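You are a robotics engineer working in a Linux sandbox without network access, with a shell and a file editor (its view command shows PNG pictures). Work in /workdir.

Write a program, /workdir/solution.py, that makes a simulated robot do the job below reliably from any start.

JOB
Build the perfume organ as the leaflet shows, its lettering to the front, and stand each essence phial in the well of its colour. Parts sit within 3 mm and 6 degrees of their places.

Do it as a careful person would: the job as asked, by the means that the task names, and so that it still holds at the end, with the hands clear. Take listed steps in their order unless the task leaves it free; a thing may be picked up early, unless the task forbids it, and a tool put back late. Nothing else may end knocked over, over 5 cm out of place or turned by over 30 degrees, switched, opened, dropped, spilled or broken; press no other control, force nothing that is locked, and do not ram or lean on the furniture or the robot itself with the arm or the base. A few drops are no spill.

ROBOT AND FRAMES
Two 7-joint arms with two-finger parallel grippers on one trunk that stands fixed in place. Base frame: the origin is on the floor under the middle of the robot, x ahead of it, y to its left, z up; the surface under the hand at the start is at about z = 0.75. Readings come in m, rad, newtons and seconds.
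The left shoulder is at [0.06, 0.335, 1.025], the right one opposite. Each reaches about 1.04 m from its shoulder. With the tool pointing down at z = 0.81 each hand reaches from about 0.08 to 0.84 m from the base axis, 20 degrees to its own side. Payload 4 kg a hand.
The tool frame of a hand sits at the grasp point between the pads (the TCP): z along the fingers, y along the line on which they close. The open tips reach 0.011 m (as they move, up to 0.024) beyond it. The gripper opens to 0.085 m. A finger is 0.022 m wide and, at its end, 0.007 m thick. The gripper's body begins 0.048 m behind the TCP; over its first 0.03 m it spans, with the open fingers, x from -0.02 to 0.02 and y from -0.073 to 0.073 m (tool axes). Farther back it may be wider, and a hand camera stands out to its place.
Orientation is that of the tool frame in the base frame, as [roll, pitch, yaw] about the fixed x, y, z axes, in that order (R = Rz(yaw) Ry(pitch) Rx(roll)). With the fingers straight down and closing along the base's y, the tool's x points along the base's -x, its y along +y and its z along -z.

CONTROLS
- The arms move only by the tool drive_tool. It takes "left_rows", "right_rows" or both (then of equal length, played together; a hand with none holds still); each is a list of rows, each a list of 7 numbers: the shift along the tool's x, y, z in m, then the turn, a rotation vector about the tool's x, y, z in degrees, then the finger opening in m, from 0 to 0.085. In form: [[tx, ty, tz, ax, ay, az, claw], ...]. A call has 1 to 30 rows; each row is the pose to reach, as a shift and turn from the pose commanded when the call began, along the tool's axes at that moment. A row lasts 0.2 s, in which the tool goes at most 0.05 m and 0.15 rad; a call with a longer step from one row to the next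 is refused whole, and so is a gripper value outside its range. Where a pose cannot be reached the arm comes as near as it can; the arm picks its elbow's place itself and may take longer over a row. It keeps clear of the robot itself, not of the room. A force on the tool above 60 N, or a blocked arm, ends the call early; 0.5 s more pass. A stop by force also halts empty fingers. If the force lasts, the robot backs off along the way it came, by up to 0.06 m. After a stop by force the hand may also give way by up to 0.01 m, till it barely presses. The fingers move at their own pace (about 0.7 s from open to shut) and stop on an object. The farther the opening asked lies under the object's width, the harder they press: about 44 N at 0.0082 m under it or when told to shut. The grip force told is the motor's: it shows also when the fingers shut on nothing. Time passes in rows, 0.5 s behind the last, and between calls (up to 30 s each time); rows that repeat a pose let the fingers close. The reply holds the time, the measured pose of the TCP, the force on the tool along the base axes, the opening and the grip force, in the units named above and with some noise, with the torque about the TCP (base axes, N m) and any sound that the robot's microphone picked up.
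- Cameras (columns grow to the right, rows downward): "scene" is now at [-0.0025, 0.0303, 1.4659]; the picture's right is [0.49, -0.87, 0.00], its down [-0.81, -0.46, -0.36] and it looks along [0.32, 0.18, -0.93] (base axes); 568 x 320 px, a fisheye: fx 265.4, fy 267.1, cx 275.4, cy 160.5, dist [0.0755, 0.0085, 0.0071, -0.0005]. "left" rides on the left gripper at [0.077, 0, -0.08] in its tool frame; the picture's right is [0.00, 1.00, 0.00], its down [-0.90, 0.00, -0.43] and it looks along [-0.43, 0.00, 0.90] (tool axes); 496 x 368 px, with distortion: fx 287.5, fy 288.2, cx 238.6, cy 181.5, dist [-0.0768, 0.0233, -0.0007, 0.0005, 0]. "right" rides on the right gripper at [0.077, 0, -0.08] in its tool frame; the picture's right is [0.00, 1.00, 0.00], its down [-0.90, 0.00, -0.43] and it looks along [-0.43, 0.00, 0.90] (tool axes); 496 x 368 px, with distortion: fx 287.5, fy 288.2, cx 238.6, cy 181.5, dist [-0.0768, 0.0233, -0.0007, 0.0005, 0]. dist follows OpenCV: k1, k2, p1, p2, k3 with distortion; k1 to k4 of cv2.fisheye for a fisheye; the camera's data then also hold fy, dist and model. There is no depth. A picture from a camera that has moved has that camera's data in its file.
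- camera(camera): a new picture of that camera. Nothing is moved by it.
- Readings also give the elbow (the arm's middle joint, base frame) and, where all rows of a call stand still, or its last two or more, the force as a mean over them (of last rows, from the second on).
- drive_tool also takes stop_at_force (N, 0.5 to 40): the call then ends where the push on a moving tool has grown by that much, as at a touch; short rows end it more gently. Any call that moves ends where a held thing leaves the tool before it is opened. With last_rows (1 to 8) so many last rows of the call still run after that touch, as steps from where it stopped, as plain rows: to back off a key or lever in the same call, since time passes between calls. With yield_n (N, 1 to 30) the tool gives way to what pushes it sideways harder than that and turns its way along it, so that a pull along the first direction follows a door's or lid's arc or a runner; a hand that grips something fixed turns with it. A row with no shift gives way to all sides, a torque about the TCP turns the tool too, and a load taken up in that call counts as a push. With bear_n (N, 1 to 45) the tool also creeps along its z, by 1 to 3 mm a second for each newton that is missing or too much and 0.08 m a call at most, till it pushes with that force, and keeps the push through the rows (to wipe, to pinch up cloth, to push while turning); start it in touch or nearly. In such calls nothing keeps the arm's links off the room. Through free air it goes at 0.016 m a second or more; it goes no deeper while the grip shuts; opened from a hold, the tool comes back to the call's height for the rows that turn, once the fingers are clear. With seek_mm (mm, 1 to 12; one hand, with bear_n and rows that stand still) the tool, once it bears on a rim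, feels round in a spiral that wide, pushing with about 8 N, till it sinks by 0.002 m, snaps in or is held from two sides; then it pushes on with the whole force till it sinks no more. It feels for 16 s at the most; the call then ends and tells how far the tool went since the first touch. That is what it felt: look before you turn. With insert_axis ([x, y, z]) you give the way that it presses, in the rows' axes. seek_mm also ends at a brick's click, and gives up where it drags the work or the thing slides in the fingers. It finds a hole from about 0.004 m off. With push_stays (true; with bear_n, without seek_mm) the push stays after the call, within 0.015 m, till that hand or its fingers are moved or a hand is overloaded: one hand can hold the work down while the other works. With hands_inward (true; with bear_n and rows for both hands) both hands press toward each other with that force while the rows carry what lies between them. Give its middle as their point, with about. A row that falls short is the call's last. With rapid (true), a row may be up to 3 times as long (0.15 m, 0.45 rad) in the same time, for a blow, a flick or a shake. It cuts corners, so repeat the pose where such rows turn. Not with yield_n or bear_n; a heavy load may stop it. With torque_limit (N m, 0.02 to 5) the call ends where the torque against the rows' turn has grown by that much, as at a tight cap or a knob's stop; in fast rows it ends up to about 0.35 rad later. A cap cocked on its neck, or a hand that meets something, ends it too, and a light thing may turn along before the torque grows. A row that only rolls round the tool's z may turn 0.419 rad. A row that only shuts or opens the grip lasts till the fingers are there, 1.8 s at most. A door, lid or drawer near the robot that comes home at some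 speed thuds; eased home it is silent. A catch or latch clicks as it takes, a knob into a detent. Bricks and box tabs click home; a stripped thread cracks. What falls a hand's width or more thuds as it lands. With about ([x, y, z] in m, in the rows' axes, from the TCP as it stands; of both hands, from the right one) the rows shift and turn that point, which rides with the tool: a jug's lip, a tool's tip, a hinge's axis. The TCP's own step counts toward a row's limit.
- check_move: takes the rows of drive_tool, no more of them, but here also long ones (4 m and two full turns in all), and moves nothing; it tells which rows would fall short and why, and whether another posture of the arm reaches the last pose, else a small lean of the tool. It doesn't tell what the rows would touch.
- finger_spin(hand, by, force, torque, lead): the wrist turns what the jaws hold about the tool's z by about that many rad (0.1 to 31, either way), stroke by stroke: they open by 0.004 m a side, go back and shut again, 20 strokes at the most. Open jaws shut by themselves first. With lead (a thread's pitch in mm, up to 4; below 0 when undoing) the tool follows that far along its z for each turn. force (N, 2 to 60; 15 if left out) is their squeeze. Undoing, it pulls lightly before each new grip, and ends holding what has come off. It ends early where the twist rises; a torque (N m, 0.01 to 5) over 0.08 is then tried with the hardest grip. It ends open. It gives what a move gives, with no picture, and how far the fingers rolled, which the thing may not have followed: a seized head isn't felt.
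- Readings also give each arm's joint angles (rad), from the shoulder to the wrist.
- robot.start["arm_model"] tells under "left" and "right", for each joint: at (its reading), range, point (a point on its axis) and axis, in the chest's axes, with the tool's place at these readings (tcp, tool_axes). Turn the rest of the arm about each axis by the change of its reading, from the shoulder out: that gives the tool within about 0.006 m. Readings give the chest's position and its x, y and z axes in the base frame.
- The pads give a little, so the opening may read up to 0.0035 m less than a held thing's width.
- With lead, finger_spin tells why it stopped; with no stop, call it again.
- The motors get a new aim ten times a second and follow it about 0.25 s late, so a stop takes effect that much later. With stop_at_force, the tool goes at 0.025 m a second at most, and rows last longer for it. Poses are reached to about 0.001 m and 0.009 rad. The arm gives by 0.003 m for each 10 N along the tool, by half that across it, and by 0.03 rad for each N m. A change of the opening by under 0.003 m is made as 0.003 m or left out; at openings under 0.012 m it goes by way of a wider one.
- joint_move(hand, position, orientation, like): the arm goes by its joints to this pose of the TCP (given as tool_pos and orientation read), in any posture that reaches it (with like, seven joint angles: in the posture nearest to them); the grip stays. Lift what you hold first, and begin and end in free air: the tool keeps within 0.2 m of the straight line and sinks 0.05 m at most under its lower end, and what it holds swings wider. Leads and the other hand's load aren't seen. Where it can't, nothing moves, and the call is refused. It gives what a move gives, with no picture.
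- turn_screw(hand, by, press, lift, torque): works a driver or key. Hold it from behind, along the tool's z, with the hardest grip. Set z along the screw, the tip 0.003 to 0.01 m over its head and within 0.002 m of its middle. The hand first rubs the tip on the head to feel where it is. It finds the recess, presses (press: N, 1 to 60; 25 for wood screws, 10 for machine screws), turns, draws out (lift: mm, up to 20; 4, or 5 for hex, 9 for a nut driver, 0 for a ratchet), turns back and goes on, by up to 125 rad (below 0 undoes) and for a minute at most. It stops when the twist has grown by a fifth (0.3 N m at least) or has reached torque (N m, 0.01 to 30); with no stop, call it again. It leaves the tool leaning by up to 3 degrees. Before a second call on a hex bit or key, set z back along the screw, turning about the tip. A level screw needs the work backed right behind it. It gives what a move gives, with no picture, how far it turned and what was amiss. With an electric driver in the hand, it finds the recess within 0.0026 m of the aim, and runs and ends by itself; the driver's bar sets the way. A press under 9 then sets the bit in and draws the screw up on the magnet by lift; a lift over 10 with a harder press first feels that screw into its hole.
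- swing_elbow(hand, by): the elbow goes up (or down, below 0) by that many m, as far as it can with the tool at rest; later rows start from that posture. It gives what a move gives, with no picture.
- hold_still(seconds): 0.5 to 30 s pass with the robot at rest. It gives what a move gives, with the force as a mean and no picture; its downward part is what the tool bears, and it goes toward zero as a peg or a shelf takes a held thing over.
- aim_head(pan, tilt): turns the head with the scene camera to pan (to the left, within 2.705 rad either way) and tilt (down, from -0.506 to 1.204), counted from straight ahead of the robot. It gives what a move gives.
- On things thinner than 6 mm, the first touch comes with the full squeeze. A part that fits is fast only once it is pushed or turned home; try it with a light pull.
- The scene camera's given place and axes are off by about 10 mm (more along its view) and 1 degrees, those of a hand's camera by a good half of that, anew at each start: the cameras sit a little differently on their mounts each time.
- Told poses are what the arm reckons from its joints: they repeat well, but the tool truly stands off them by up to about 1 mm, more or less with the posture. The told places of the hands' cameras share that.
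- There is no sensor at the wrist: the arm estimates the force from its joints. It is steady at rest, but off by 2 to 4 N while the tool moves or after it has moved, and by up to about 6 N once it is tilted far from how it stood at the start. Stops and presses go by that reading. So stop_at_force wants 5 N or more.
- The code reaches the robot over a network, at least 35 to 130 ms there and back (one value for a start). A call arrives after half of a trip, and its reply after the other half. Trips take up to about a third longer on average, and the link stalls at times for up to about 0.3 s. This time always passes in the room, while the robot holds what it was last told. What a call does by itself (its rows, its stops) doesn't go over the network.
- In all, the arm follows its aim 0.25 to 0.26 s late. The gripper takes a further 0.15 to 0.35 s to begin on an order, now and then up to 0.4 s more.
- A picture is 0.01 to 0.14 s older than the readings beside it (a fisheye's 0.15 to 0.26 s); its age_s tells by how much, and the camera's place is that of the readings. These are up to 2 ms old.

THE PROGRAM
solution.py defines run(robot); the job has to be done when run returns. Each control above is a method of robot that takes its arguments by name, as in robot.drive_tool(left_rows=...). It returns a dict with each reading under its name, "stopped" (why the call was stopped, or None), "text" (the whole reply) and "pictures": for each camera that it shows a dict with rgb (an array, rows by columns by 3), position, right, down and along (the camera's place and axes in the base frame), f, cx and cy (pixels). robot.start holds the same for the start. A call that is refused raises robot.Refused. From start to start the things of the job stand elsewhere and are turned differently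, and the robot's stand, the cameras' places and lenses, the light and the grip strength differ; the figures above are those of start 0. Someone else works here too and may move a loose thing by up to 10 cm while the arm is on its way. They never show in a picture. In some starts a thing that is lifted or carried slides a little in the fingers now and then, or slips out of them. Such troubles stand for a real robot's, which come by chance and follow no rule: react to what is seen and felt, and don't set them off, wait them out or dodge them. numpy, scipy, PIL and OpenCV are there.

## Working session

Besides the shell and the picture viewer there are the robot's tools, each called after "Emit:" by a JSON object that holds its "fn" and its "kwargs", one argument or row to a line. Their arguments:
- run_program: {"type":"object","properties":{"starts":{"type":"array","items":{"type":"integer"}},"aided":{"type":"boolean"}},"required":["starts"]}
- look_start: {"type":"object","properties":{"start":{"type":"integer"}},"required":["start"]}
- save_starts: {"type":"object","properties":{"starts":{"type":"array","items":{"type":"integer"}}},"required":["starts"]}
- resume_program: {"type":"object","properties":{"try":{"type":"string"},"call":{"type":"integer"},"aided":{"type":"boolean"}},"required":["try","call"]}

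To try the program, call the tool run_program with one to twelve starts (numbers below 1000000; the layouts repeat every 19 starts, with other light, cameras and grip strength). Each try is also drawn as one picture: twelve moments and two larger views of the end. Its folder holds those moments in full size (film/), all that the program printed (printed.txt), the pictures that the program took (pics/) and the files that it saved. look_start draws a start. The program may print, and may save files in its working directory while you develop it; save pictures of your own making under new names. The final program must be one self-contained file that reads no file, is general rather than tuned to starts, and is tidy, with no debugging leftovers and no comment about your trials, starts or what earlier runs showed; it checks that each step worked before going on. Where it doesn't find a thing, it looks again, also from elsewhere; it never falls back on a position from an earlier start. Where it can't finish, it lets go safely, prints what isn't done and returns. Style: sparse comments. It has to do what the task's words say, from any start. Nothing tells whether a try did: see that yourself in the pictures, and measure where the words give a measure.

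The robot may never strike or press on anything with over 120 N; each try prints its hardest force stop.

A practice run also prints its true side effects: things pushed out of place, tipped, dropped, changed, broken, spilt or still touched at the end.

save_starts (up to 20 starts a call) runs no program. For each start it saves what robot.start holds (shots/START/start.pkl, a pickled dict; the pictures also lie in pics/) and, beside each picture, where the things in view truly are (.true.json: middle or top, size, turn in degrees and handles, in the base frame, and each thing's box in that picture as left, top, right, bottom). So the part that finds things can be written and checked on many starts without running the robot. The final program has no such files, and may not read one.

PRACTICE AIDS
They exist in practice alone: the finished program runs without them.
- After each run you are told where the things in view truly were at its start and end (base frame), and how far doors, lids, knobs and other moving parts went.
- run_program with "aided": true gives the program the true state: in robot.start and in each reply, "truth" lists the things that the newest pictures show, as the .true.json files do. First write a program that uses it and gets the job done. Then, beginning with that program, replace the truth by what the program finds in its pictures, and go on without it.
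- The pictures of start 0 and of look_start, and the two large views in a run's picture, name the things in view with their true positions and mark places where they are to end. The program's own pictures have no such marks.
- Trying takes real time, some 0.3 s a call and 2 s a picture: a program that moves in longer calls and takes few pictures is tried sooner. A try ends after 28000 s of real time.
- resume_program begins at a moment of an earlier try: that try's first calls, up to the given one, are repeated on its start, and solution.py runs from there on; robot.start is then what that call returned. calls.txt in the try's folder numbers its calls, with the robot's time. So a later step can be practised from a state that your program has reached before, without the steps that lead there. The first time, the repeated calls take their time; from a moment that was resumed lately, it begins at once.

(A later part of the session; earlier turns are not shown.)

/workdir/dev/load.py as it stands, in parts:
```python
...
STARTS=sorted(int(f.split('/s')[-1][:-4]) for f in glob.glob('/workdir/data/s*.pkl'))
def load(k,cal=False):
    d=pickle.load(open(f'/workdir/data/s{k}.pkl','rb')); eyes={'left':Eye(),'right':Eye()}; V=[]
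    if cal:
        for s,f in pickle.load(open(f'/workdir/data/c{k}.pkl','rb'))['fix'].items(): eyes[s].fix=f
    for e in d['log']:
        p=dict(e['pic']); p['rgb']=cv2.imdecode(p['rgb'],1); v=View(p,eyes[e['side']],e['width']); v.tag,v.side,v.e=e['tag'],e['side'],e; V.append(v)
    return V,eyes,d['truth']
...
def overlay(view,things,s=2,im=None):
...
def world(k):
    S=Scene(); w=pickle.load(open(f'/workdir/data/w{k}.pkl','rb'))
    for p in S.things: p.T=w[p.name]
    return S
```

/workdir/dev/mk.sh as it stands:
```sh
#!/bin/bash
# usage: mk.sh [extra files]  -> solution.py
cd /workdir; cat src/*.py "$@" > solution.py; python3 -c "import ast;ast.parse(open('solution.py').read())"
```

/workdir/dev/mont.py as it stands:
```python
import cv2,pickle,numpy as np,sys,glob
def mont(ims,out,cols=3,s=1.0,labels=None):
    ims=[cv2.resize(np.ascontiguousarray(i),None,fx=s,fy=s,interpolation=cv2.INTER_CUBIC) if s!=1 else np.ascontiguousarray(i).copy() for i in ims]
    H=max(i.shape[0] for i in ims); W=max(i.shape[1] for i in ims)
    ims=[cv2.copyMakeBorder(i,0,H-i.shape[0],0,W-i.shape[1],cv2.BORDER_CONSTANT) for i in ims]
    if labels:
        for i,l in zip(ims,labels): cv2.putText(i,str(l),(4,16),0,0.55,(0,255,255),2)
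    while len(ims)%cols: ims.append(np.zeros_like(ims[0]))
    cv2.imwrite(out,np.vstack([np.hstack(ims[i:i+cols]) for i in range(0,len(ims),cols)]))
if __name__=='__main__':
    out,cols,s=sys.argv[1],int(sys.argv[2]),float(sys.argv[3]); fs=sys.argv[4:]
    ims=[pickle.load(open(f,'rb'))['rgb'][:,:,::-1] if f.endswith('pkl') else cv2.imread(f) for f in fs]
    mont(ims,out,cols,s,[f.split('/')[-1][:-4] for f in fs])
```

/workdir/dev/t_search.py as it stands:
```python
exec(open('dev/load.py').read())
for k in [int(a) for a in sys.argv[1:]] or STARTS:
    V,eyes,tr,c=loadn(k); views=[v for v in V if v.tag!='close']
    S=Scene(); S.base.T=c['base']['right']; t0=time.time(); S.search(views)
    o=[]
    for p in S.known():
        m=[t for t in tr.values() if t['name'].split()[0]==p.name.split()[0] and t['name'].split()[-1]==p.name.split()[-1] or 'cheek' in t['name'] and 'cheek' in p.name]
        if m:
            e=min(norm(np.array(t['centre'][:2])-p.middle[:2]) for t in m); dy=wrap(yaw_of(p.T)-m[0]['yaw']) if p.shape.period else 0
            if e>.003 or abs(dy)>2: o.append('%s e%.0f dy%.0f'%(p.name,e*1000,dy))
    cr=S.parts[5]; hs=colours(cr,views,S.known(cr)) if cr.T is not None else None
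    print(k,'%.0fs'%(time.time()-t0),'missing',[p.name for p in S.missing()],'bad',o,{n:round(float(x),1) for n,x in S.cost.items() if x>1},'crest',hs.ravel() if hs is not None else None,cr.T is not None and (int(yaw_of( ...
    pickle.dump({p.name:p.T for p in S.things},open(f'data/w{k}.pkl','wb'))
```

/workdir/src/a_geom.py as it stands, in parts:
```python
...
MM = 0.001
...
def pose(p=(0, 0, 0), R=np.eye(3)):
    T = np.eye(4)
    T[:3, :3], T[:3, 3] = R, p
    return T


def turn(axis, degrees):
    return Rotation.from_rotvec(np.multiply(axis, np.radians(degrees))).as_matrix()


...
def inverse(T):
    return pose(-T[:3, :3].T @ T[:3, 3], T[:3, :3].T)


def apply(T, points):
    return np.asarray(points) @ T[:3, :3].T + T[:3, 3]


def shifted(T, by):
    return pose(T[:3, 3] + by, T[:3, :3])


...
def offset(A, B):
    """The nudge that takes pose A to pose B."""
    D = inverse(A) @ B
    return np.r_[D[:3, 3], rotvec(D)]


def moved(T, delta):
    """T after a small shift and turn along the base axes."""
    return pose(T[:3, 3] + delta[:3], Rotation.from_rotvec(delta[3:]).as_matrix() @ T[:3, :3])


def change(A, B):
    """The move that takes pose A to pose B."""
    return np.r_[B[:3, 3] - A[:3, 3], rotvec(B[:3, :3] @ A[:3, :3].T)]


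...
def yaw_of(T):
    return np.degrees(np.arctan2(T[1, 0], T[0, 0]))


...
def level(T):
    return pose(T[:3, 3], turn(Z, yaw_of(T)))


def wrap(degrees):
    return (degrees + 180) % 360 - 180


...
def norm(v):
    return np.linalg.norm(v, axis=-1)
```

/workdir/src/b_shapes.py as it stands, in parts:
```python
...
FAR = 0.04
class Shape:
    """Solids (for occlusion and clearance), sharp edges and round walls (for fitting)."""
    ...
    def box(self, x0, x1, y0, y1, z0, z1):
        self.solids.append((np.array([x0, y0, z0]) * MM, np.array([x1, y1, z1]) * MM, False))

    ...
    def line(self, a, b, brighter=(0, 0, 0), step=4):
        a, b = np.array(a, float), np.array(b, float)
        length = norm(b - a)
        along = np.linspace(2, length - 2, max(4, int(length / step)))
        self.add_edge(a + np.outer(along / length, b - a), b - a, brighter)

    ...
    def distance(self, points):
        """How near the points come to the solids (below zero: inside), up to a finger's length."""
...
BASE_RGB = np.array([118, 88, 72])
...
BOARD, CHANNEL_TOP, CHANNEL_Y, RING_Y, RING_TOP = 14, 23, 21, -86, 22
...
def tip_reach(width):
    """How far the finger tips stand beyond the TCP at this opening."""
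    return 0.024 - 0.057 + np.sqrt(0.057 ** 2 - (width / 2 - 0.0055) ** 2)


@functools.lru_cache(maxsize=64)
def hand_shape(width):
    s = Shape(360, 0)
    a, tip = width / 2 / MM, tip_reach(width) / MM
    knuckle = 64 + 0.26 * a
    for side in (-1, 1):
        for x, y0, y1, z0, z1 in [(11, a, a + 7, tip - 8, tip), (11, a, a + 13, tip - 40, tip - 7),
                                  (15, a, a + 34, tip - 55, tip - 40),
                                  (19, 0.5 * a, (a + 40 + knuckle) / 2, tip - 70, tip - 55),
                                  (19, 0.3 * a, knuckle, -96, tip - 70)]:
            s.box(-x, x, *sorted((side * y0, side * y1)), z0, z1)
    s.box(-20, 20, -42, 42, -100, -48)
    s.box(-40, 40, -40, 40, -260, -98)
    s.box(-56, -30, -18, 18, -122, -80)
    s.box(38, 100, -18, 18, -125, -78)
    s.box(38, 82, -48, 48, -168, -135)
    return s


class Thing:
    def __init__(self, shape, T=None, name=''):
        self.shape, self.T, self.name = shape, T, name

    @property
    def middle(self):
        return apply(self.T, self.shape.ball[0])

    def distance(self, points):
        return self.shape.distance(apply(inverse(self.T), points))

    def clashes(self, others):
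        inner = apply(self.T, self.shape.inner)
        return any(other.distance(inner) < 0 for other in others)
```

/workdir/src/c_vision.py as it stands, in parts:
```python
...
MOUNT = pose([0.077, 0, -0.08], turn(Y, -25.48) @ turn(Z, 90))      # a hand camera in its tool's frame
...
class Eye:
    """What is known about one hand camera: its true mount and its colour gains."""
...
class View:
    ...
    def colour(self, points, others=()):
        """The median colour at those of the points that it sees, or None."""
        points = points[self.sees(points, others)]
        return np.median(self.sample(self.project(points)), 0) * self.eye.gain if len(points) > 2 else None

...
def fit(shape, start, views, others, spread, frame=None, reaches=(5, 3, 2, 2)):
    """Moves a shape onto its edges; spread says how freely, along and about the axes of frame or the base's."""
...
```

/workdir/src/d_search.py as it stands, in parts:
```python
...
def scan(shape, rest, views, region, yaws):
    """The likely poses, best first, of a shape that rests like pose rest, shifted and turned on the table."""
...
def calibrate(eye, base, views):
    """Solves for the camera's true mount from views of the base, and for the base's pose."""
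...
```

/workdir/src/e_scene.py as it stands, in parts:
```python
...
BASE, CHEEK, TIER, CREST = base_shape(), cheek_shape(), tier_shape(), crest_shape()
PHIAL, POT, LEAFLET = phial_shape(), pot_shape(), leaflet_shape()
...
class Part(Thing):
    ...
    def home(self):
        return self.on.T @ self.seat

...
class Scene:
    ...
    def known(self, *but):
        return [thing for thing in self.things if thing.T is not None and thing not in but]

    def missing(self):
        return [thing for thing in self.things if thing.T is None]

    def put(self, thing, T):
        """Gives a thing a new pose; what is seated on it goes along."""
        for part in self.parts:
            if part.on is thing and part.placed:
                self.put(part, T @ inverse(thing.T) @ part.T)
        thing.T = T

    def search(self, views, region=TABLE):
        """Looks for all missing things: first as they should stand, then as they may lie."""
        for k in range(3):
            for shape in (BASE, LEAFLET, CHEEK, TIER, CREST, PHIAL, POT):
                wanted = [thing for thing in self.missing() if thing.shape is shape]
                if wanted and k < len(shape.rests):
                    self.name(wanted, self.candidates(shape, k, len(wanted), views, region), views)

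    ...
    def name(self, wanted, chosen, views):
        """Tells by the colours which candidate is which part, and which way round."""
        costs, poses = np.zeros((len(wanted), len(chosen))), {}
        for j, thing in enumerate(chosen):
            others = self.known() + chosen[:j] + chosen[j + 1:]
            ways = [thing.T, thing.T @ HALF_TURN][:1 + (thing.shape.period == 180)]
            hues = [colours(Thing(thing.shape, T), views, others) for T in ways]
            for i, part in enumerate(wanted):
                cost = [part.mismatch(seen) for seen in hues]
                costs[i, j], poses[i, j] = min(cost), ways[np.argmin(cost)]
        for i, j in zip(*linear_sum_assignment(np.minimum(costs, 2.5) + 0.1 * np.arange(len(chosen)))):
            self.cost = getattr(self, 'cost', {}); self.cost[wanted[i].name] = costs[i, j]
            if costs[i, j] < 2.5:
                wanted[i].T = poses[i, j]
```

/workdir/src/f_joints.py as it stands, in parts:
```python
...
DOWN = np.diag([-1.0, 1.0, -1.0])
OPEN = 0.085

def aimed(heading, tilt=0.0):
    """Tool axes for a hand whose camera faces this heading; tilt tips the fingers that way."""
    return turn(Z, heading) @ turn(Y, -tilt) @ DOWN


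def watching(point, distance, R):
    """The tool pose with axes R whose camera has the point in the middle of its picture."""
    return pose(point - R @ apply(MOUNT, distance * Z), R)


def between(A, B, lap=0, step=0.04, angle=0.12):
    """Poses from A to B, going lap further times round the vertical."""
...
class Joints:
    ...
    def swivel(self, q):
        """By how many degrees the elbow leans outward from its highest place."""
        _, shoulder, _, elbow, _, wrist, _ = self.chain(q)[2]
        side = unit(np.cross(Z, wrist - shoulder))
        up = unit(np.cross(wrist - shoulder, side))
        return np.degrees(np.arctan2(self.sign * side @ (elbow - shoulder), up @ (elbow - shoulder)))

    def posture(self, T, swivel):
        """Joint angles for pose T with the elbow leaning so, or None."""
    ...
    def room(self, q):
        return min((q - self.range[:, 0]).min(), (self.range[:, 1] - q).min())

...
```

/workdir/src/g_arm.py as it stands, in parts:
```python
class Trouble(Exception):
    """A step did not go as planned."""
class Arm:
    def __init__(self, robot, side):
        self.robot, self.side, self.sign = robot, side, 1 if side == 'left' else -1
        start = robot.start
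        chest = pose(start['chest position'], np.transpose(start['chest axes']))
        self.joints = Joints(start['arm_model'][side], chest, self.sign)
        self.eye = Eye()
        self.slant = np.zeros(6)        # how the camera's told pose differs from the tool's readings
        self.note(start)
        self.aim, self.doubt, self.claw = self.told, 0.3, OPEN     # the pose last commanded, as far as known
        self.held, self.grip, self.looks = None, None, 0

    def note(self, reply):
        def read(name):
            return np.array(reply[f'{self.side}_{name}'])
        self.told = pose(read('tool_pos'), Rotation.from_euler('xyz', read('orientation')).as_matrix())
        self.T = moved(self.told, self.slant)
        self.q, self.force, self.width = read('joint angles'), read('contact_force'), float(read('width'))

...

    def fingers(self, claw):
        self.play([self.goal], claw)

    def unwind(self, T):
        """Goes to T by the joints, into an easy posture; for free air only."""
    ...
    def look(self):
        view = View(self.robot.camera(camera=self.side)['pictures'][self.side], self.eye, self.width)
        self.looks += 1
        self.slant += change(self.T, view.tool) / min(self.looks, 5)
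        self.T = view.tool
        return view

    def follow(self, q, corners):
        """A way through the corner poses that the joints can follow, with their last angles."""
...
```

```bash
cd /workdir; python3 - <<'E'
s=open('src/e_scene.py').read()
s=s.replace("            self.cost = getattr(self, 'cost', {}); self.cost[wanted[i].name] = costs[i, j]\n","            self.cost = getattr(self, 'cost', {}); self.cost[wanted[i].name] = costs[i, j]  # DBG\n")
s=s.replace('''                costs[i, j], poses[i, j] = min(cost), ways[np.argmin(cost)]
''','''                costs[i, j], poses[i, j] = min(cost), ways[np.argmin(cost)]
                if len(cost) > 1 and np.ptp(cost) < 0.8:
                    costs[i, j] = np.inf
''')
s+='''

class Room:
    """The known things as obstacles."""

    def __init__(self, scene, *but):
        self.cloud = np.vstack([np.zeros((0, 3))] + [apply(thing.T, thing.shape.skin) for thing in scene.known(*but)])
        self.floor = scene.level

    def gap(self, shape, T, floor=None):
        above = apply(T, shape.corners)[:, 2].min() - (self.floor if floor is None else floor)
        return min(above, shape.distance(apply(inverse(T), self.cloud)))
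'''
open('src/e_scene.py','w').write(s)
s=open('src/b_shapes.py').read()
s=s.replace("    s.box(-40, 40, -40, 40, -260, -98)\n","    s.box(-40, 40, -40, 40, -260, -98)\n    s.box(-50, 50, -50, 50, -350, -260)\n")
open('src/b_shapes.py','w').write(s)
E
cat > src/h_grips.py <<'E'

# ---------------------------------------------------------------- grips

# T: the tool in the part's frame
Grip = collections.namedtuple('Grip', 'T width opening cost')
PAD = 0.008                     # from a finger's tip to the middle of its pad


def grips(point, width, headings, tilts, cost=0.0):
    """Grips with the pads at this point of a part (mm), roomy and narrow."""
    width *= MM
    return [Grip(pose(np.array(point) * MM - (tip_reach(width) - PAD) * R[:, 2], R), width, width + play,
                 cost + extra + (tilt / 25) ** 2 + 0.3 * (tilt < 0))
            for heading in headings for tilt in tilts for R in [aimed(heading, tilt)]
            for play, extra in ((0.014, 0), (0.007, 1.5))]


SLIGHT = (0, 15, -15, 30, -30, 42)
GRIPS = {
    CHEEK: grips((0, 28, 70), 10, [90], (12, 20, 30, 40, 50)) + grips((0, 0, 38), 10, [90], SLIGHT, 1.5)
    + grips((0, 71, 142), 10, [90, -90], SLIGHT, 4),
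    TIER: [grip for z, cost in ((12, 0), (15, 1), (18.5, 2.5)) for grip in grips((0, 0, z), 44, [0, 180], SLIGHT, cost)],
    CREST: grips((-20, 0, 30), 10, [0], SLIGHT) + grips((20, 0, 30), 10, [180], SLIGHT),
    PHIAL: grips((0, 0, 51), 20, [0], SLIGHT + (55,)),
    POT: grips((0, 0, 21), 24, [0], SLIGHT + (55,)),
}
SPINS = [pose(R=turn(Z, angle)) for angle in range(0, 360, 30)]

# pick, place: poses of the part, which for a round one include how it is spun
Plan = collections.namedtuple('Plan', 'arm grip pick place cost')


def bottom(thing, T):
    return (thing.shape.skin @ T[2, :3]).min() + T[2, 3]


class Planner:
    """Chooses the arm and the grip that take a part from one pose to another with most room."""

    def __init__(self, scene, part):
        self.part, self.room = part, Room(scene, part)

    def strain(self, arm, T):
        """How awkward the tool pose is for the arm."""
        wrist = T[:3, 3] + HOVER * Z - 0.3 * T[:3, 2] - arm.joints.points[1]
        stretch, heading = norm(wrist), wrap(yaw_of(T) + 180 - 140 * arm.sign)
        if stretch > 0.725 or norm(wrist[:2]) < 0.14 or T[2, 2] > -0.4:
            return np.inf
        return max(stretch - 0.62, 0) * 20 + (heading / 170) ** 4 + (T[2, 2] + 1) * 3

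    def crowding(self, at, grip):
        """How tight it is for the open hand to come down on the part at this pose."""
        T, hand = at @ grip.T, hand_shape(grip.opening)
        under = bottom(self.part, at)
        if apply(T, hand_shape(grip.width).corners)[:, 2].min() < under + 2 * MM:
            return np.inf
        least = FAR
        for up in (0, 0.012, 0.035, HOVER):
            least = min(least, self.room.gap(hand, shifted(T, up * Z), 0),
                        2 * hand.distance(apply(inverse(shifted(T, up * Z)) @ at, self.part.shape.skin)))
            if least < 1.5 * MM:
                return np.inf
        return 0.008 / least

    def best(self, arm, at, grip):
        """The cost and the spin of the part that are best for this grip."""
        spins = [at @ spin for spin in SPINS] if self.part.shape.period == 0 else [at]
        best = np.inf, None
        for strain, T in sorted(((self.strain(arm, T @ grip.T), T) for T in spins), key=lambda pair: pair[0]):
            if strain < best[0] and abs((T @ grip.T)[2, 1]) < 0.25:
                cost = strain + self.crowding(T, grip)
                if cost < best[0] and arm.joints.posture(T @ grip.T, 30) is not None:
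                    best = cost, T
        return best

    def plans(self, arms, start, end):
        found = []
        for grip in sorted(GRIPS[self.part.shape], key=lambda grip: grip.cost):
            for arm in arms:
                if grip.cost + 1.5 > min((plan.cost for plan in found), default=np.inf):
                    break
                first, pick = self.best(arm, start, grip)
                second, place = self.best(arm, end, grip) if pick is not None else (0, None)
                if place is not None:
                    found.append(Plan(arm, grip, pick, place, grip.cost + first + second))
        return sorted(found, key=lambda plan: plan.cost)
E
sed -i 's/^OPEN = 0.085/OPEN = 0.085\nHOVER = 0.07                    # how far above a grip the hand stops to look/' src/f_joints.py
cat > dev/t_plan.py <<'E'
exec(open('dev/load.py').read())
class R_: pass
for k in [int(a) for a in sys.argv[1:]] or STARTS:
    S=world(k); rb=R_(); rb.start=pickle.load(open(f'shots/{k%19}/start.pkl','rb')); arms=[Arm(rb,'right'),Arm(rb,'left')]; o=[]; t0=time.time()
    for p in S.parts:
        if p.T is None: o.append(p.name+':?'); p.T=p.home; p.placed=True; continue
        P=Planner(S,p).plans(arms,p.T,p.home)
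        if P:
            b=P[0]; T=b.pick@b.grip.T; tilt=np.degrees(np.arcsin(-b.grip.T[2,0]))
            o.append('%s%s%d/%.0f%s'%(p.name[:2],b.arm.side[0].upper(),round(tilt),b.cost,'n' if b.grip.opening-b.grip.width<.01 else ''))
        else: o.append(p.name.upper()+':NONE')
        p.T=p.home; p.placed=True
    print(k,'%.0fs'%(time.time()-t0),*o,flush=True)
E
export OMP_NUM_THREADS=1; python3 dev/t_search.py 19; (python3 dev/t_plan.py 19 22 30 39 40 42 44 > v/o1.txt 2>&1 &  python3 dev/t_plan.py 46 47 48 50 51 52 54 56 > v/o2.txt 2>&1; wait); cat v/o1.txt v/o2.txt
```

```text
19 28s missing [] bad [] {} crest [-0.09 -0.15  4.12   nan   nan   nan] (-84, 0)
19 9s leR12/3 riR12/2 grL0/1 piL0/2 crR0/4 crL0/2 yeL-15/2 grL0/2 whL0/2 orR0/2 reL0/2 puR0/2 piR0/2 blR0/2 brR0/1 blR0/1 teR0/1 grR0/1 stR0/3
22 16s leR12/2 riR20/5 grL0/2 piL0/4 crL0/1 crL0/2 yeR-15/2 grR-15/3 whL15/3 orL-15/5 reL0/2 puR-15/2 piR-15/3 blR-15/4 brR0/1 blR0/2 teR-15/2 grR0/3 stR0/2
30 4s leR12/2 riR12/2 grL0/2 piL0/4 crL0/1 crL0/2 yeR0/2 grR0/2 whR0/2 orR0/2 reR0/1 puR0/1 piR0/1 blR0/1 brR0/1 blR0/1 teR0/1 grR0/1 stR0/2
39 5s leR12/2 riR12/2 grL0/2 piL0/4 crL0/1 crL0/1 yeR0/2 grR0/2 whR0/2 orR0/2 reR0/1 puR0/1 piR0/1 blR0/1 brR0/1 blR0/1 teR0/1 grR0/2 stR0/2
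40 10s leR12/2 riR12/2 grL0/1 piL0/1 crR0/3 crL0/1 yeR-15/2 grR0/2 whL0/2 orL0/2 reL0/2 puR0/2 piR0/2 blR0/2 brR0/1 blR0/1 teR0/1 grR0/1 stR15/3
42 8s leR12/2 riR12/2 grL0/1 piL0/1 crR0/3 CREST:NONE yeR0/2 grR0/2 whR0/2 orR0/2 reL0/2 puR0/2 piR0/2 blR0/2 brR0/1 blR0/1 teR0/1 grR0/1 stR0/3
44 5s leR12/3 riR12/2 grL0/2 piL0/4 crL0/1 crL15/2 yeR0/2 grR0/2 whR0/2 orR0/2 reR0/1 puR0/1 piR0/1 blR0/1 brR0/2 blR0/1 teR0/1 grR0/1 stR0/3
46 11s leR20/4 riR12/2 grL0/6 piL0/1 crL0/1 crL0/2 yeL-15/3 grL-15/2 whL0/2 orR-15/2 reL0/2 puR-15/2 piR-15/2 blR0/2 brR-15/2 blR0/2 teR0/1 grR0/1 stL0/2
47 7s leR12/2 riR12/2 grL0/1 piL0/4 crL0/1 crL-15/2 yeR-15/2 grR0/2 whR0/2 orR0/2 reR0/2 puR0/2 piR0/2 blR0/2 brR0/1 blR0/1 teR0/1 grR0/1 stL0/2
48 11s leL30/6 riR12/2 grL0/1 piL0/4 crL0/2 crL0/2 yeL-15/2 grL-15/2 whL0/2 orL0/2 reL0/2 puL-15/3 piL0/2 blR-15/2 brL-15/2 blL0/1 teR0/2 grR0/1 stL0/2
50 8s leL20/4 riR12/2 grL0/1 piL0/4 crL0/1 crL0/1 yeL0/2 grL0/2 whL0/2 orL0/2 reL0/2 puR-15/2 piR0/2 blR0/2 brL0/2 blR0/1 teR0/1 grR0/1 stR0/2
51 8s leR12/2 riR12/2 grL0/6 piL0/4 crL0/1 crL0/3 yeR-15/2 grR-15/2 whR0/2 orR0/2 reR0/2 puR0/2 piR0/2 blR0/2 brR0/1 blR0/1 teR0/1 grR0/1 stL0/2
52 16s leL30/6 riR12/3 grL0/1 piL0/1 crL0/1 crL0/3 yeL-15/3 grL-15/2 whL0/2 orL-15/2 reL0/2 puR-15/4 piL-15/2 blR-15/2 brL-15/3 blL0/2 teL-15/2 grL0/1 stL0/2
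54 7s leR12/2 riR12/2 grL0/1 piL0/4 crL-15/3 crL0/1 yeR-15/2 grR0/2 whL0/2 orR0/2 reR0/2 puR0/2 piR0/2 blR0/2 brR0/1 blR0/1 teR0/1 grR0/1 stR0/2
56 7s leR12/2 riR12/2 grL0/1 piL0/2 crR0/3 crL0/1 yeR0/2 grR0/2 whR0/2 orR0/2 reL0/2 puR0/2 piR0/2 blR-15/2 brR0/1 blR0/1 teR0/1 grR0/1 stR0/2
```

```bash
cd /workdir; python3 - <<'E'
s=open('src/e_scene.py').read()
s=s.replace('''        self.floor = scene.level

    def gap(self, shape, T, floor=None):
        above = apply(T, shape.corners)[:, 2].min() - (self.floor if floor is None else floor)
        return min(above, shape.distance(apply(inverse(T), self.cloud)))
''','''        self.floor = scene.level + max([0] + [apply(thing.shape.rests[0], thing.shape.corners)[:, 2].max()
                                              for thing in scene.missing()])

    def gap(self, shape, T):
        return shape.distance(apply(inverse(T), self.cloud))

    def leeway(self, shape, T):
        """The gap, also to the table and to whatever may stand on it unseen."""
        return min(apply(T, shape.corners)[:, 2].min() - self.floor, self.gap(shape, T))
''')
open('src/e_scene.py','w').write(s)
s=open('src/h_grips.py').read()
s=s.replace("self.room.gap(hand, shifted(T, up * Z), 0)","self.room.gap(hand, shifted(T, up * Z))")
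open('src/h_grips.py','w').write(s)
s=open('src/b_shapes.py').read()
s=s.replace('''@functools.lru_cache(maxsize=64)
def hand_shape(width):
    s = Shape(360, 0)
    a, tip = width / 2 / MM, tip_reach(width) / MM
''','''def hand_shape(width):
    return opened_hand(int(np.clip(round(width / MM), 0, 85)))


@functools.lru_cache(maxsize=None)
def opened_hand(width):
    s = Shape(360, 0)
    a, tip = width / 2, tip_reach(width * MM) / MM
''')
open('src/b_shapes.py','w').write(s)
s=open('src/g_arm.py').read()
s=s.replace('''        self.held, self.grip, self.looks = None, None, 0
''','''        self.held, self.grip, self.looks = None, None, 0           # grip: the held part in the tool's frame
''')
s=s.replace('''    def fingers(self, claw):''','''    def settle(self, T, within=0.25 * MM):
        """Goes to T and trims off what the arm misses it by."""
        for _ in range(4):
            self.line(moved(self.goal, change(self.T, T)) if norm(change(self.T, T)[:3]) < 2 * MM else T)
            miss = change(self.T, T)
            if norm(miss[:2]) < within and abs(miss[5]) < 0.003:
                break

    def fingers(self, claw):''')
open('src/g_arm.py','w').write(s)
E
cat > src/i_moves.py <<'E'

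# ---------------------------------------------------------------- getting about and looking

SURVEY = [(0.36, -0.36), (0.52, -0.40), (0.60, -0.24), (0.40, -0.16), (0.34, 0.0), (0.54, 0.0)]
MIDDLE = 0.1                    # the y about which the left arm mirrors the survey
WOOD_SPOTS = np.array([(x, y, BOARD) for x in range(-90, 91, 10) for y in range(-60, 101, 10)]) * MM


class Workshop:
    def __init__(self, robot):
        self.robot, self.scene = robot, Scene()
        self.arms = [Arm(robot, 'right'), Arm(robot, 'left')]

    def route(self, arm, end):
        """The lowest clear way up, across and down to this tool pose, or None."""
        room, start = Room(self.scene, arm.held), arm.goal
        bodies = [(hand_shape(max(arm.claw, arm.width)), np.eye(4))] + [(part.shape, arm.grip) for part in [arm.held] if part]

        def clear(T):
            return all(room.leeway(shape, T @ at) > 0.018 for shape, at in bodies)

        lowest = max(start[2, 3], end[2, 3])
        for top in np.arange(lowest, max(lowest, 1.15) + MM, 0.02):
            first, last = (shifted(T, Z * (top - T[2, 3])) for T in (start, end))
            if clear(first) and clear(last):
                way, _ = arm.follow(arm.q, [start, first, first, last, last, end])
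                if way is None:
                    return None
                if all(clear(T) for T in way if T[2, 3] > top - 1e-6):
                    return way
        return None

    def travel(self, arm, end):
        """Takes the hand to this pose; returns whether there was a way."""
        for other in self.arms:
            if other is not arm:
                self.park(other)
        if not 0 < arm.joints.swivel(arm.q) < 65:
            self.refresh(arm)
        way = self.route(arm, end)
        if way is None and self.refresh(arm):
            way = self.route(arm, end)
        if way is not None:
            arm.drive(way)
        return way is not None

    def refresh(self, arm):
        """Brings the arm into an easy posture, high above the table."""
        x, y = np.clip(arm.goal[:2, 3] * [1, arm.sign], (0.38, 0.05), (0.48, 0.45))
        high = pose([x, y * arm.sign, 1.12], aimed(wrap(yaw_of(arm.goal) + 180)))
        if arm.held:
            high = pose(high[:3, 3], arm.goal[:3, :3])
        way = self.route(arm, high)
        if way is not None:
            arm.drive(way)
            arm.unwind(high)
        return way is not None

    def park(self, arm):
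        spot = pose([0.42, 0.56 * arm.sign, 1.12], aimed(180))
        if norm(arm.T[:3, 3] - spot[:3, 3]) > 0.03:
            way = self.route(arm, spot) or (self.refresh(arm) and self.route(arm, spot))
            if not way:
                raise Trouble(f'the {arm.side} arm finds no way aside')
            arm.drive(way)

    def inspect(self, arm, point, distance, headings):
        """Pictures of a point from several sides."""
        views, room = [], Room(self.scene, arm.held)
        for heading in headings:
            for tilt, farther in itertools.product((0, -20, 20, 35), (0, 0.03, 0.07)):
                T = watching(point, distance + farther, aimed(heading * arm.sign, tilt))
                if arm.strain(T) < 4 and room.leeway(hand_shape(OPEN), T) > 0.025 and self.travel(arm, T):
                    views.append(arm.look())
                    break
        return views

    def sweep(self, arm, shift=0.0):
        """Pictures of this arm's side of the table, from straight above."""
        views, R = [], aimed(90 * arm.sign, -25)
        for x, y in SURVEY:
            eye = np.array([x + shift, MIDDLE - y if arm.sign > 0 else y, 1.2])
            if self.travel(arm, pose(eye - R @ MOUNT[:3, 3], R)):
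                views.append(arm.look())
        return views

    def base_in(self, view, near=None):
        """The base's pose by one picture alone, or None."""
        region, yaws = (TABLE, range(0, 360, 2)) if near is None else (around(near, 0.04), yaw_of(near) + np.arange(-4, 5, 2))
        poses = scan(BASE, pose(self.scene.level * Z), [view], region, yaws)[:4]
        found = max((fit(BASE, T, [view], [], LOOSE) for T in poses), key=lambda f: (f.support - 0.5) * f.count, default=None)
        return found.T if found and found.support > 0.8 and found.count > 120 else None

    def survey(self):
        """Finds everything, and calibrates both hand cameras on the base."""
        scene, base, views, sightings = self.scene, self.scene.base, [], {}
        for arm in self.arms:
            own = self.sweep(arm)
            for shift in (0.08, -0.08, None):
                near = next((T for T in map(self.base_in, own[::-1]) if T is not None), None)
                if near is not None:
                    break
                if shift is None:
                    raise Trouble('the base is not found')
                own += self.sweep(arm, shift)
            own += self.inspect(arm, near[:3, 3] + 0.02 * Z, 0.4, (20, 110, 190, 260))
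            sightings[arm] = {view: inverse(view.T) @ T for view in own for T in [self.base_in(view, near)] if T is not None}
            base.T = level(near)
            calibrate(arm.eye, base, sightings[arm])
            woods = [view.colour(apply(base.T, WOOD_SPOTS)) for view in own]
            arm.eye.gain = BASE_RGB / np.median([wood for wood in woods if wood is not None], 0)
            views += own
        scene.level = base.T[2, 3]
        scene.search(views)
        for arm in self.arms[::-1]:
            for view in self.inspect(arm, base.T[:3, 3] + 0.02 * Z, 0.21, (260, 190, 110, 20)):
                sightings[arm][view] = inverse(view.T) @ base.T
            calibrate(arm.eye, base, sightings[arm])
            dbg('cal', arm.side, len(sightings[arm]), offset(np.eye(4), arm.eye.fix) * 1000, base.T[:3, 3] * 1000, yaw_of(base.T))  # DBG
        scene.level = base.T[2, 3]


def around(T, reach):
    x, y = T[:2, 3]
    return x - reach, x + reach, y - reach, y + reach
E
cat > src/j_job.py <<'E'

# ---------------------------------------------------------------- the job

# how far a part sinks into its seat
DEPTH = {CHEEK: 9 * MM, TIER: 12 * MM, CREST: 12 * MM, PHIAL: 12 * MM, POT: 8 * MM}
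STANDING = (0.004, 0.004, 0.001, 0.004, 0.004, 0.03)
IN_HAND = (0.002, 0.001, 0.001, 0.004, 0.01, 0.004)


class Job(Workshop):
    def pick(self, part, plan):
        arm, grip, scene = plan.arm, plan.grip, self.scene
        part.T = plan.pick
        if not self.travel(arm, shifted(part.T @ grip.T, HOVER * Z)):
            raise Trouble(f'no way to the {part.name}')
        arm.fingers(grip.opening)
        views = []
        for up in (0.035, 0):
            views.append(arm.look())
            found = fit(part.shape, part.T, views, scene.known(part), STANDING, reaches=(8, 5, 3, 2, 2))
            dbg(' pick', views[-1].n, '%.2f' % found.support, found.count, change(part.T, found.T) * 1000)  # DBG
            keep(views[-1], part.name + ' pick', [Thing(part.shape, found.T)], scene.known(part))  # DBG
            if found.support < part.shape.least:
                raise Trouble(f'the {part.name} is not where it was')
            part.T = found.T
            arm.drive(between(arm.goal, shifted(part.T @ grip.T, max(up, 0.035) * Z)))
        arm.drive(between(arm.goal, part.T @ grip.T, step=0.004), stop_at_force=8)
        arm.fingers(0)
        dbg(' grip %.1f' % (arm.width * 1000), arm.force)  # DBG
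        if abs(arm.width - grip.width + 0.0015) > 0.004:
            raise Trouble(f'the {part.name} is not in the fingers')
        arm.held, arm.grip = part, inverse(arm.T) @ part.T
        arm.drive(between(arm.goal, shifted(arm.goal, 0.03 * Z), step=0.008))

    def place(self, part, plan):
        arm, scene = plan.arm, self.scene
        spin, depth = pose(R=(inverse(part.home) @ plan.place)[:3, :3]), DEPTH[part.shape]

        def tool(up):
            return shifted(part.home @ spin @ inverse(arm.grip), up * Z)

        if not self.travel(arm, tool(depth + 0.03)):
            raise Trouble(f'no way for the {part.name}')
        view = arm.look()
        found = fit(part.shape, view.tool @ arm.grip, [view], [], IN_HAND, view.tool)
        dbg(' hand', view.n, '%.2f' % found.support, found.count, offset(view.tool @ arm.grip @ plan.grip.T, found.T @ plan.grip.T) * 1000)  # DBG
        part.T, arm.grip = found.T, inverse(view.tool) @ found.T
        found = fit(part.on.shape, part.on.T, [view], scene.known(part.on), STANDING)
        dbg(' seat', '%.2f' % found.support, found.count, change(part.on.T, found.T) * 1000)  # DBG
        scene.put(part.on, found.T)
        keep(view, part.name + ' place', [part, part.on], scene.known())  # DBG
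        arm.settle(tool(depth + 0.003))
        miss = offset(tool(depth + 0.003) @ arm.grip, arm.T @ arm.grip)
        stop = arm.play(between(arm.goal, shifted(arm.goal, -(depth + 0.005) * Z), step=MM), stop_at_force=6)
        height = (arm.T @ arm.grip)[2, 3] - part.home[2, 3]
        dbg(' miss', miss * 1000, 'height %.1f' % (height * 1000), arm.force, stop)  # DBG
        if height > 0.003:
            reply = self.robot.drive_tool(**{f'{arm.side}_rows': [[0] * 7] * 3}, bear_n=8, seek_mm=3, insert_axis=(-arm.T[2, :3]).tolist())
            arm.note(reply)
            arm.aim, arm.doubt = arm.told, 3.0
            dbg(' SEEK', offset(tool(0) @ arm.grip, arm.T @ arm.grip) * 1000, arm.force, reply['stopped'], reply['text'][:300])  # DBG
        arm.fingers(plan.grip.opening)
        part.T, part.placed, arm.held = part.home, True, None
        arm.drive(between(arm.goal, shifted(arm.goal, HOVER * Z), step=0.015))

    def build(self):
        for part in self.scene.parts:
            plan = Planner(self.scene, part).plans(self.arms, part.T, part.home)[0]
            dbg(part.name, plan.arm.side, '%.1f' % plan.cost, 'call', calls())  # DBG
            self.pick(part, plan)
            self.place(part, plan)


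def run(robot):
    job = Job(robot)
    try:
        job.survey()
        job.build()
    except Trouble as trouble:
        print('Not done:', trouble)
E
python3 - <<'E'
s=open('/workdir/src/g_arm.py').read()
s=s.replace('''    @property
    def goal(self):''','''    def drive(self, poses, **options):
        stopped = self.play(poses, **options)
        if stopped:
            raise Trouble(f'the {self.side} arm stopped: {stopped}')

    def strain(self, T):
        """How awkward the tool pose is for this arm."""
        wrist = T[:3, 3] - 0.3 * T[:3, 2] - self.joints.points[1]
        stretch, heading = norm(wrist), wrap(yaw_of(T) + 180 - 140 * self.sign)
        if stretch > 0.725 or norm(wrist[:2]) < 0.14 or T[2, 2] > -0.4:
            return np.inf
        return max(stretch - 0.62, 0) * 20 + (heading / 170) ** 4 + (T[2, 2] + 1) * 3

    @property
    def goal(self):''')
s=s.replace("        self.looks += 1\n","        self.looks += 1\n        seen(self, view)  # DBG\n")
open('/workdir/src/g_arm.py','w').write(s)
s=open('/workdir/src/h_grips.py').read()
a=s.index('    def strain('); b=s.index('    def crowding')
s=s[:a]+s[b:]
s=s.replace("(self.strain(arm, T @ grip.T), T)","(arm.strain(shifted(T @ grip.T, HOVER * Z)), T)")
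open('/workdir/src/h_grips.py','w').write(s)
E
cat > dev/dbg.py <<'E'

# ---- development only
import pickle, time, traceback
np.set_printoptions(precision=1,suppress=True,linewidth=200)
_L=[]; _V=[]; _K=[]; _N=[0,0]; _R=[None]
def dbg(*a): _L.append(' '.join(str(x) for x in a))
def calls(): return _N[0]
def seen(arm,view):
    view.n=len(_V); p=dict(_R[0]); p['rgb']=cv2.imencode('.png',p['rgb'])[1]
    _V.append(dict(side=arm.side,pic=p,width=arm.width,fix=arm.eye.fix,gain=arm.eye.gain,call=_N[0],told=arm.told,q=arm.q,world={t.name:t.T for t in _J[0].scene.things},held=arm.held and arm.held.name,grip=arm.grip))
def keep(view,label,things,others):
    nm={BASE:'BASE',CHEEK:'CHEEK',TIER:'TIER',CREST:'CREST',PHIAL:'PHIAL',POT:'POT',LEAFLET:'LEAFLET'}
    _K.append((view.n,label,[(nm[t.shape],t.T) for t in things]))
class _Spy:
    def __init__(s,r): s.r=r; s.start=r.start; s.Refused=r.Refused; s.truth={}
    def __getattr__(s,n):
        def f(**k):
            rep=getattr(s.r,n)(**k); _N[0]+=1
            if n=='camera': _R[0]=rep['pictures'][k['camera']]
            if 'sound' in rep['text'].lower() or 'thud' in rep['text'].lower(): dbg('  SOUND',_N[0],[l for l in rep['text'].split('\n') if 'sound' in l.lower() or 'thud' in l.lower()])
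            s.last=rep; _N[1]=rep.get('time_s',_N[1])
            return rep
        return f
_J=[None]; _init=Job.__init__
def _i(self,robot): _J[0]=self; _init(self,robot)
Job.__init__=_i
_run=run
def run(robot):
    t0=time.time()
    try: _run(_Spy(robot))
    except Exception: dbg(traceback.format_exc()); print(traceback.format_exc()[-600:])
    print('calls',_N[0],'sim',_N[1],'pics',len(_V),'real %.0f'%(time.time()-t0))
    open('log.txt','w').write('\n'.join(_L)+'\n'); pickle.dump(dict(views=_V,keep=_K),open('views.pkl','wb'))
E
sed -i 's/^exec(.*/exec("".join(open(f).read() for f in sorted(glob.glob("\/workdir\/src\/*.py"))))\ndbg=print; seen=keep=lambda *a:None/' dev/load.py; head -5 dev/load.py; dev/mk.sh dev/dbg.py
```

```text
import sys,glob,pickle,time,os; sys.path.insert(0,'/workdir/dev')
exec("".join(open(f).read() for f in sorted(glob.glob("/workdir/src/*.py"))))
dbg=print; seen=keep=lambda *a:None
from mont import mont
np.set_printoptions(precision=2,suppress=True,linewidth=170)
```

Emit:
{"fn": "run_program", "kwargs": {
  "starts": [30]
}}

```text
start 30: the program ran to its end; ended at 257 s after 123 calls; force stops 0; side effects: none; picture: runs/011_start30/film.png
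truly, at the start (base frame, m): organ base middle [0.408, 0.011, 0.77], turned 175.0 degrees; stepped cheek middle [0.526, -0.318, 0.845], turned -180.0 degrees; stepped cheek middle [0.578, -0.318, 0.845], turned -180.0 degrees; green tier middle [0.429, 0.29, 0.767], turned -90.0 degrees; brown essence phial middle [0.399, -0.389, 0.788], turned 4.0 degrees; black essence phial middle [0.335, -0.313, 0.788], turned -164.0 degrees; teal essence phial middle [0.469, -0.254, 0.788], turned -43.0 degrees; grey essence phial middle [0.411, -0.195, 0.788], turned -108.0 degrees; pink tier middle [0.505, 0.29, 0.767], turned -90.0 degrees; red essence phial middle [0.353, -0.195, 0.788], turned -160.0 degrees; purple essence phial middle [0.466, -0.383, 0.788], turned 88.0 degrees; pink essence phial middle [0.411, -0.254, 0.788], turned -95.0 degrees; blue essence phial middle [0.353, -0.372, 0.788], turned -121.0 degrees; cream tier middle [0.353, 0.29, 0.767], turned -90.0 degrees; yellow essence phial middle [0.463, -0.332, 0.788], turned -162.0 degrees; green essence phial middle [0.411, -0.313, 0.788], turned -82.0 degrees
truly, at the end (base frame, m): organ base middle [0.408, 0.011, 0.77], turned 175.0 degrees; stepped cheek middle [0.518, -0.019, 0.859], turned 175.0 degrees; stepped cheek middle [0.295, 0.0, 0.859], turned 175.0 degrees; green tier middle [0.412, 0.048, 0.801], turned 175.0 degrees; brown essence phial middle [0.399, -0.389, 0.788], turned 4.0 degrees; black essence phial middle [0.335, -0.313, 0.788], turned -164.0 degrees; teal essence phial middle [0.469, -0.254, 0.788], turned -43.0 degrees; grey essence phial middle [0.411, -0.195, 0.788], turned -108.0 degrees; pink tier middle [0.482, 0.296, 0.768], turned -90.0 degrees; red essence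 phial middle [0.353, -0.195, 0.788], turned -160.0 degrees; purple essence phial middle [0.466, -0.383, 0.788], turned 88.0 degrees; pink essence phial middle [0.411, -0.254, 0.788], turned -95.0 degrees; blue essence phial middle [0.353, -0.372, 0.788], turned -121.0 degrees; cream tier middle [0.353, 0.29, 0.767], turned -90.0 degrees; yellow essence phial middle [0.463, -0.332, 0.788], turned -162.0 degrees; green essence phial middle [0.411, -0.313, 0.788], turned -82.0 degrees
Not done: the pink tier is not where it was
calls 123 sim 256.6 pics 39 real 124
```

```bash
cd /workdir; cat runs/011_start30/log.txt; cat > dev/rv.py <<'E'
# usage: rv.py run_dir out n n n ...  : overlays of the logged views
exec(open('/workdir/dev/load.py').read())
def views(d):
    D=pickle.load(open(d+'/views.pkl','rb')); V=[]
    for e in D['views']:
        p=dict(e['pic']); p['rgb']=cv2.imdecode(p['rgb'],1); eye=Eye(); eye.fix,eye.gain=e['fix'],e['gain']; v=View(p,eye,e['width']); v.e=e; v.n=len(V); v.side=e['side']; v.keep=[]; v.label=''; V.append(v)
    for n,l,th in D['keep']: V[n].keep=[Thing(globals()[s],T) for s,T in th]; V[n].label=l
    return V
def scene_of(v):
    S=Scene()
    for t in S.things: t.T=v.e['world'][t.name]
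    return S
if __name__=='__main__':
    V=views(sys.argv[1]); s=float(sys.argv[2]); ns=[int(a) for a in sys.argv[3:]]
    mont([overlay(V[n],V[n].keep,s) for n in ns],'/workdir/v/a.png',max(1,min(len(ns),int(4/s))),labels=['%d %s'%(n%len(V),V[n].label) for n in ns])
E
python3 dev/rv.py runs/011_start30 1.3 -11 -10 -9 -6 -5 -4 -3 -2 -1
```

```text
cal left 11 [-4.6  1.5  1.8  6.6  5.8  0.4] [408.4  12.1 756.1] 175.03802299531125
cal right 12 [-2.8 -0.7 -9.9 -0.3 -5.4 -8.2] [408.4  12.3 757.8] 175.01001342071055
left cheek right 1.8 call 65
 pick 28 0.80 184 [ 0.4 -0.4  1.5  0.3 -3.  -4.9]
 pick 29 0.74 320 [-0.   0.5  0.4  1.8 -1.6  3.4]
 grip 10.0 [ 0.9 -0.3  0.2]
 hand 30 0.82 95 [ 0.5  0.6 -0.8 -0.3 -1.3  0.6]
 seat 1.00 23 [ 0.1 -0.  -0.  -0.   0.  -2.5]
 miss [-0.   0.4  0.3  0.4  0.8 -3.6] height 1.6 [-0.5  1.2  2. ] stopped in row 15 (right hand): the force on the tool changed by as much as was asked; the commanded pose now lies on the row's line, as far along as the tool got
right cheek right 1.5 call 83
 pick 31 0.82 167 [ 0.2 -0.1  1.4  0.2 -0.9 -6. ]
 pick 32 0.80 316 [-0.1  0.4  0.3  0.9 -0.8  2. ]
 grip 10.0 [0.6 0.6 0.6]
 hand 33 0.76 95 [ 0.3  0.2 -0.2 -0.3 -0.2  1.4]
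 seat 0.96 28 [ 0.1 -0.7  0.2 -0.3 -0.3 -0.4]
 miss [ 0.7  0.8  0.1 -0.3 -8.4 -1.6] height 2.1 [ 0.  -1.   1.1] stopped in row 15 (right hand): the force on the tool changed by as much as was asked; the commanded pose now lies on the row's line, as far along as the tool got
green tier left 1.6 call 101
 pick 34 0.97 217 [-0.2  0.3 -0.3  2.3  0.1 -2.3]
 pick 35 0.96 434 [-0.  -0.   0.1  1.2  0.1  0.1]
 grip 44.0 [-0.5  2.5  2.4]
 hand 36 0.99 126 [ 0.2  0.   0.1 -0.1  1.1 -2.2]
 seat 1.00 54 [ 0.1  0.5  0.1  0.1  0.  -0.4]
 miss [-0.3 -0.1  0.2 -2.6  2.4 -1.6] height -1.3 [-0.8  1.   1.6] None
pink tier left 3.7 call 118
 pick 37 1.00 219 [-0.2  0.3 -0.6  2.9  0.1 -2.6]
 pick 38 0.55 435 [ 0.  -0.  -0.   0.4  0.1 -0. ]
```

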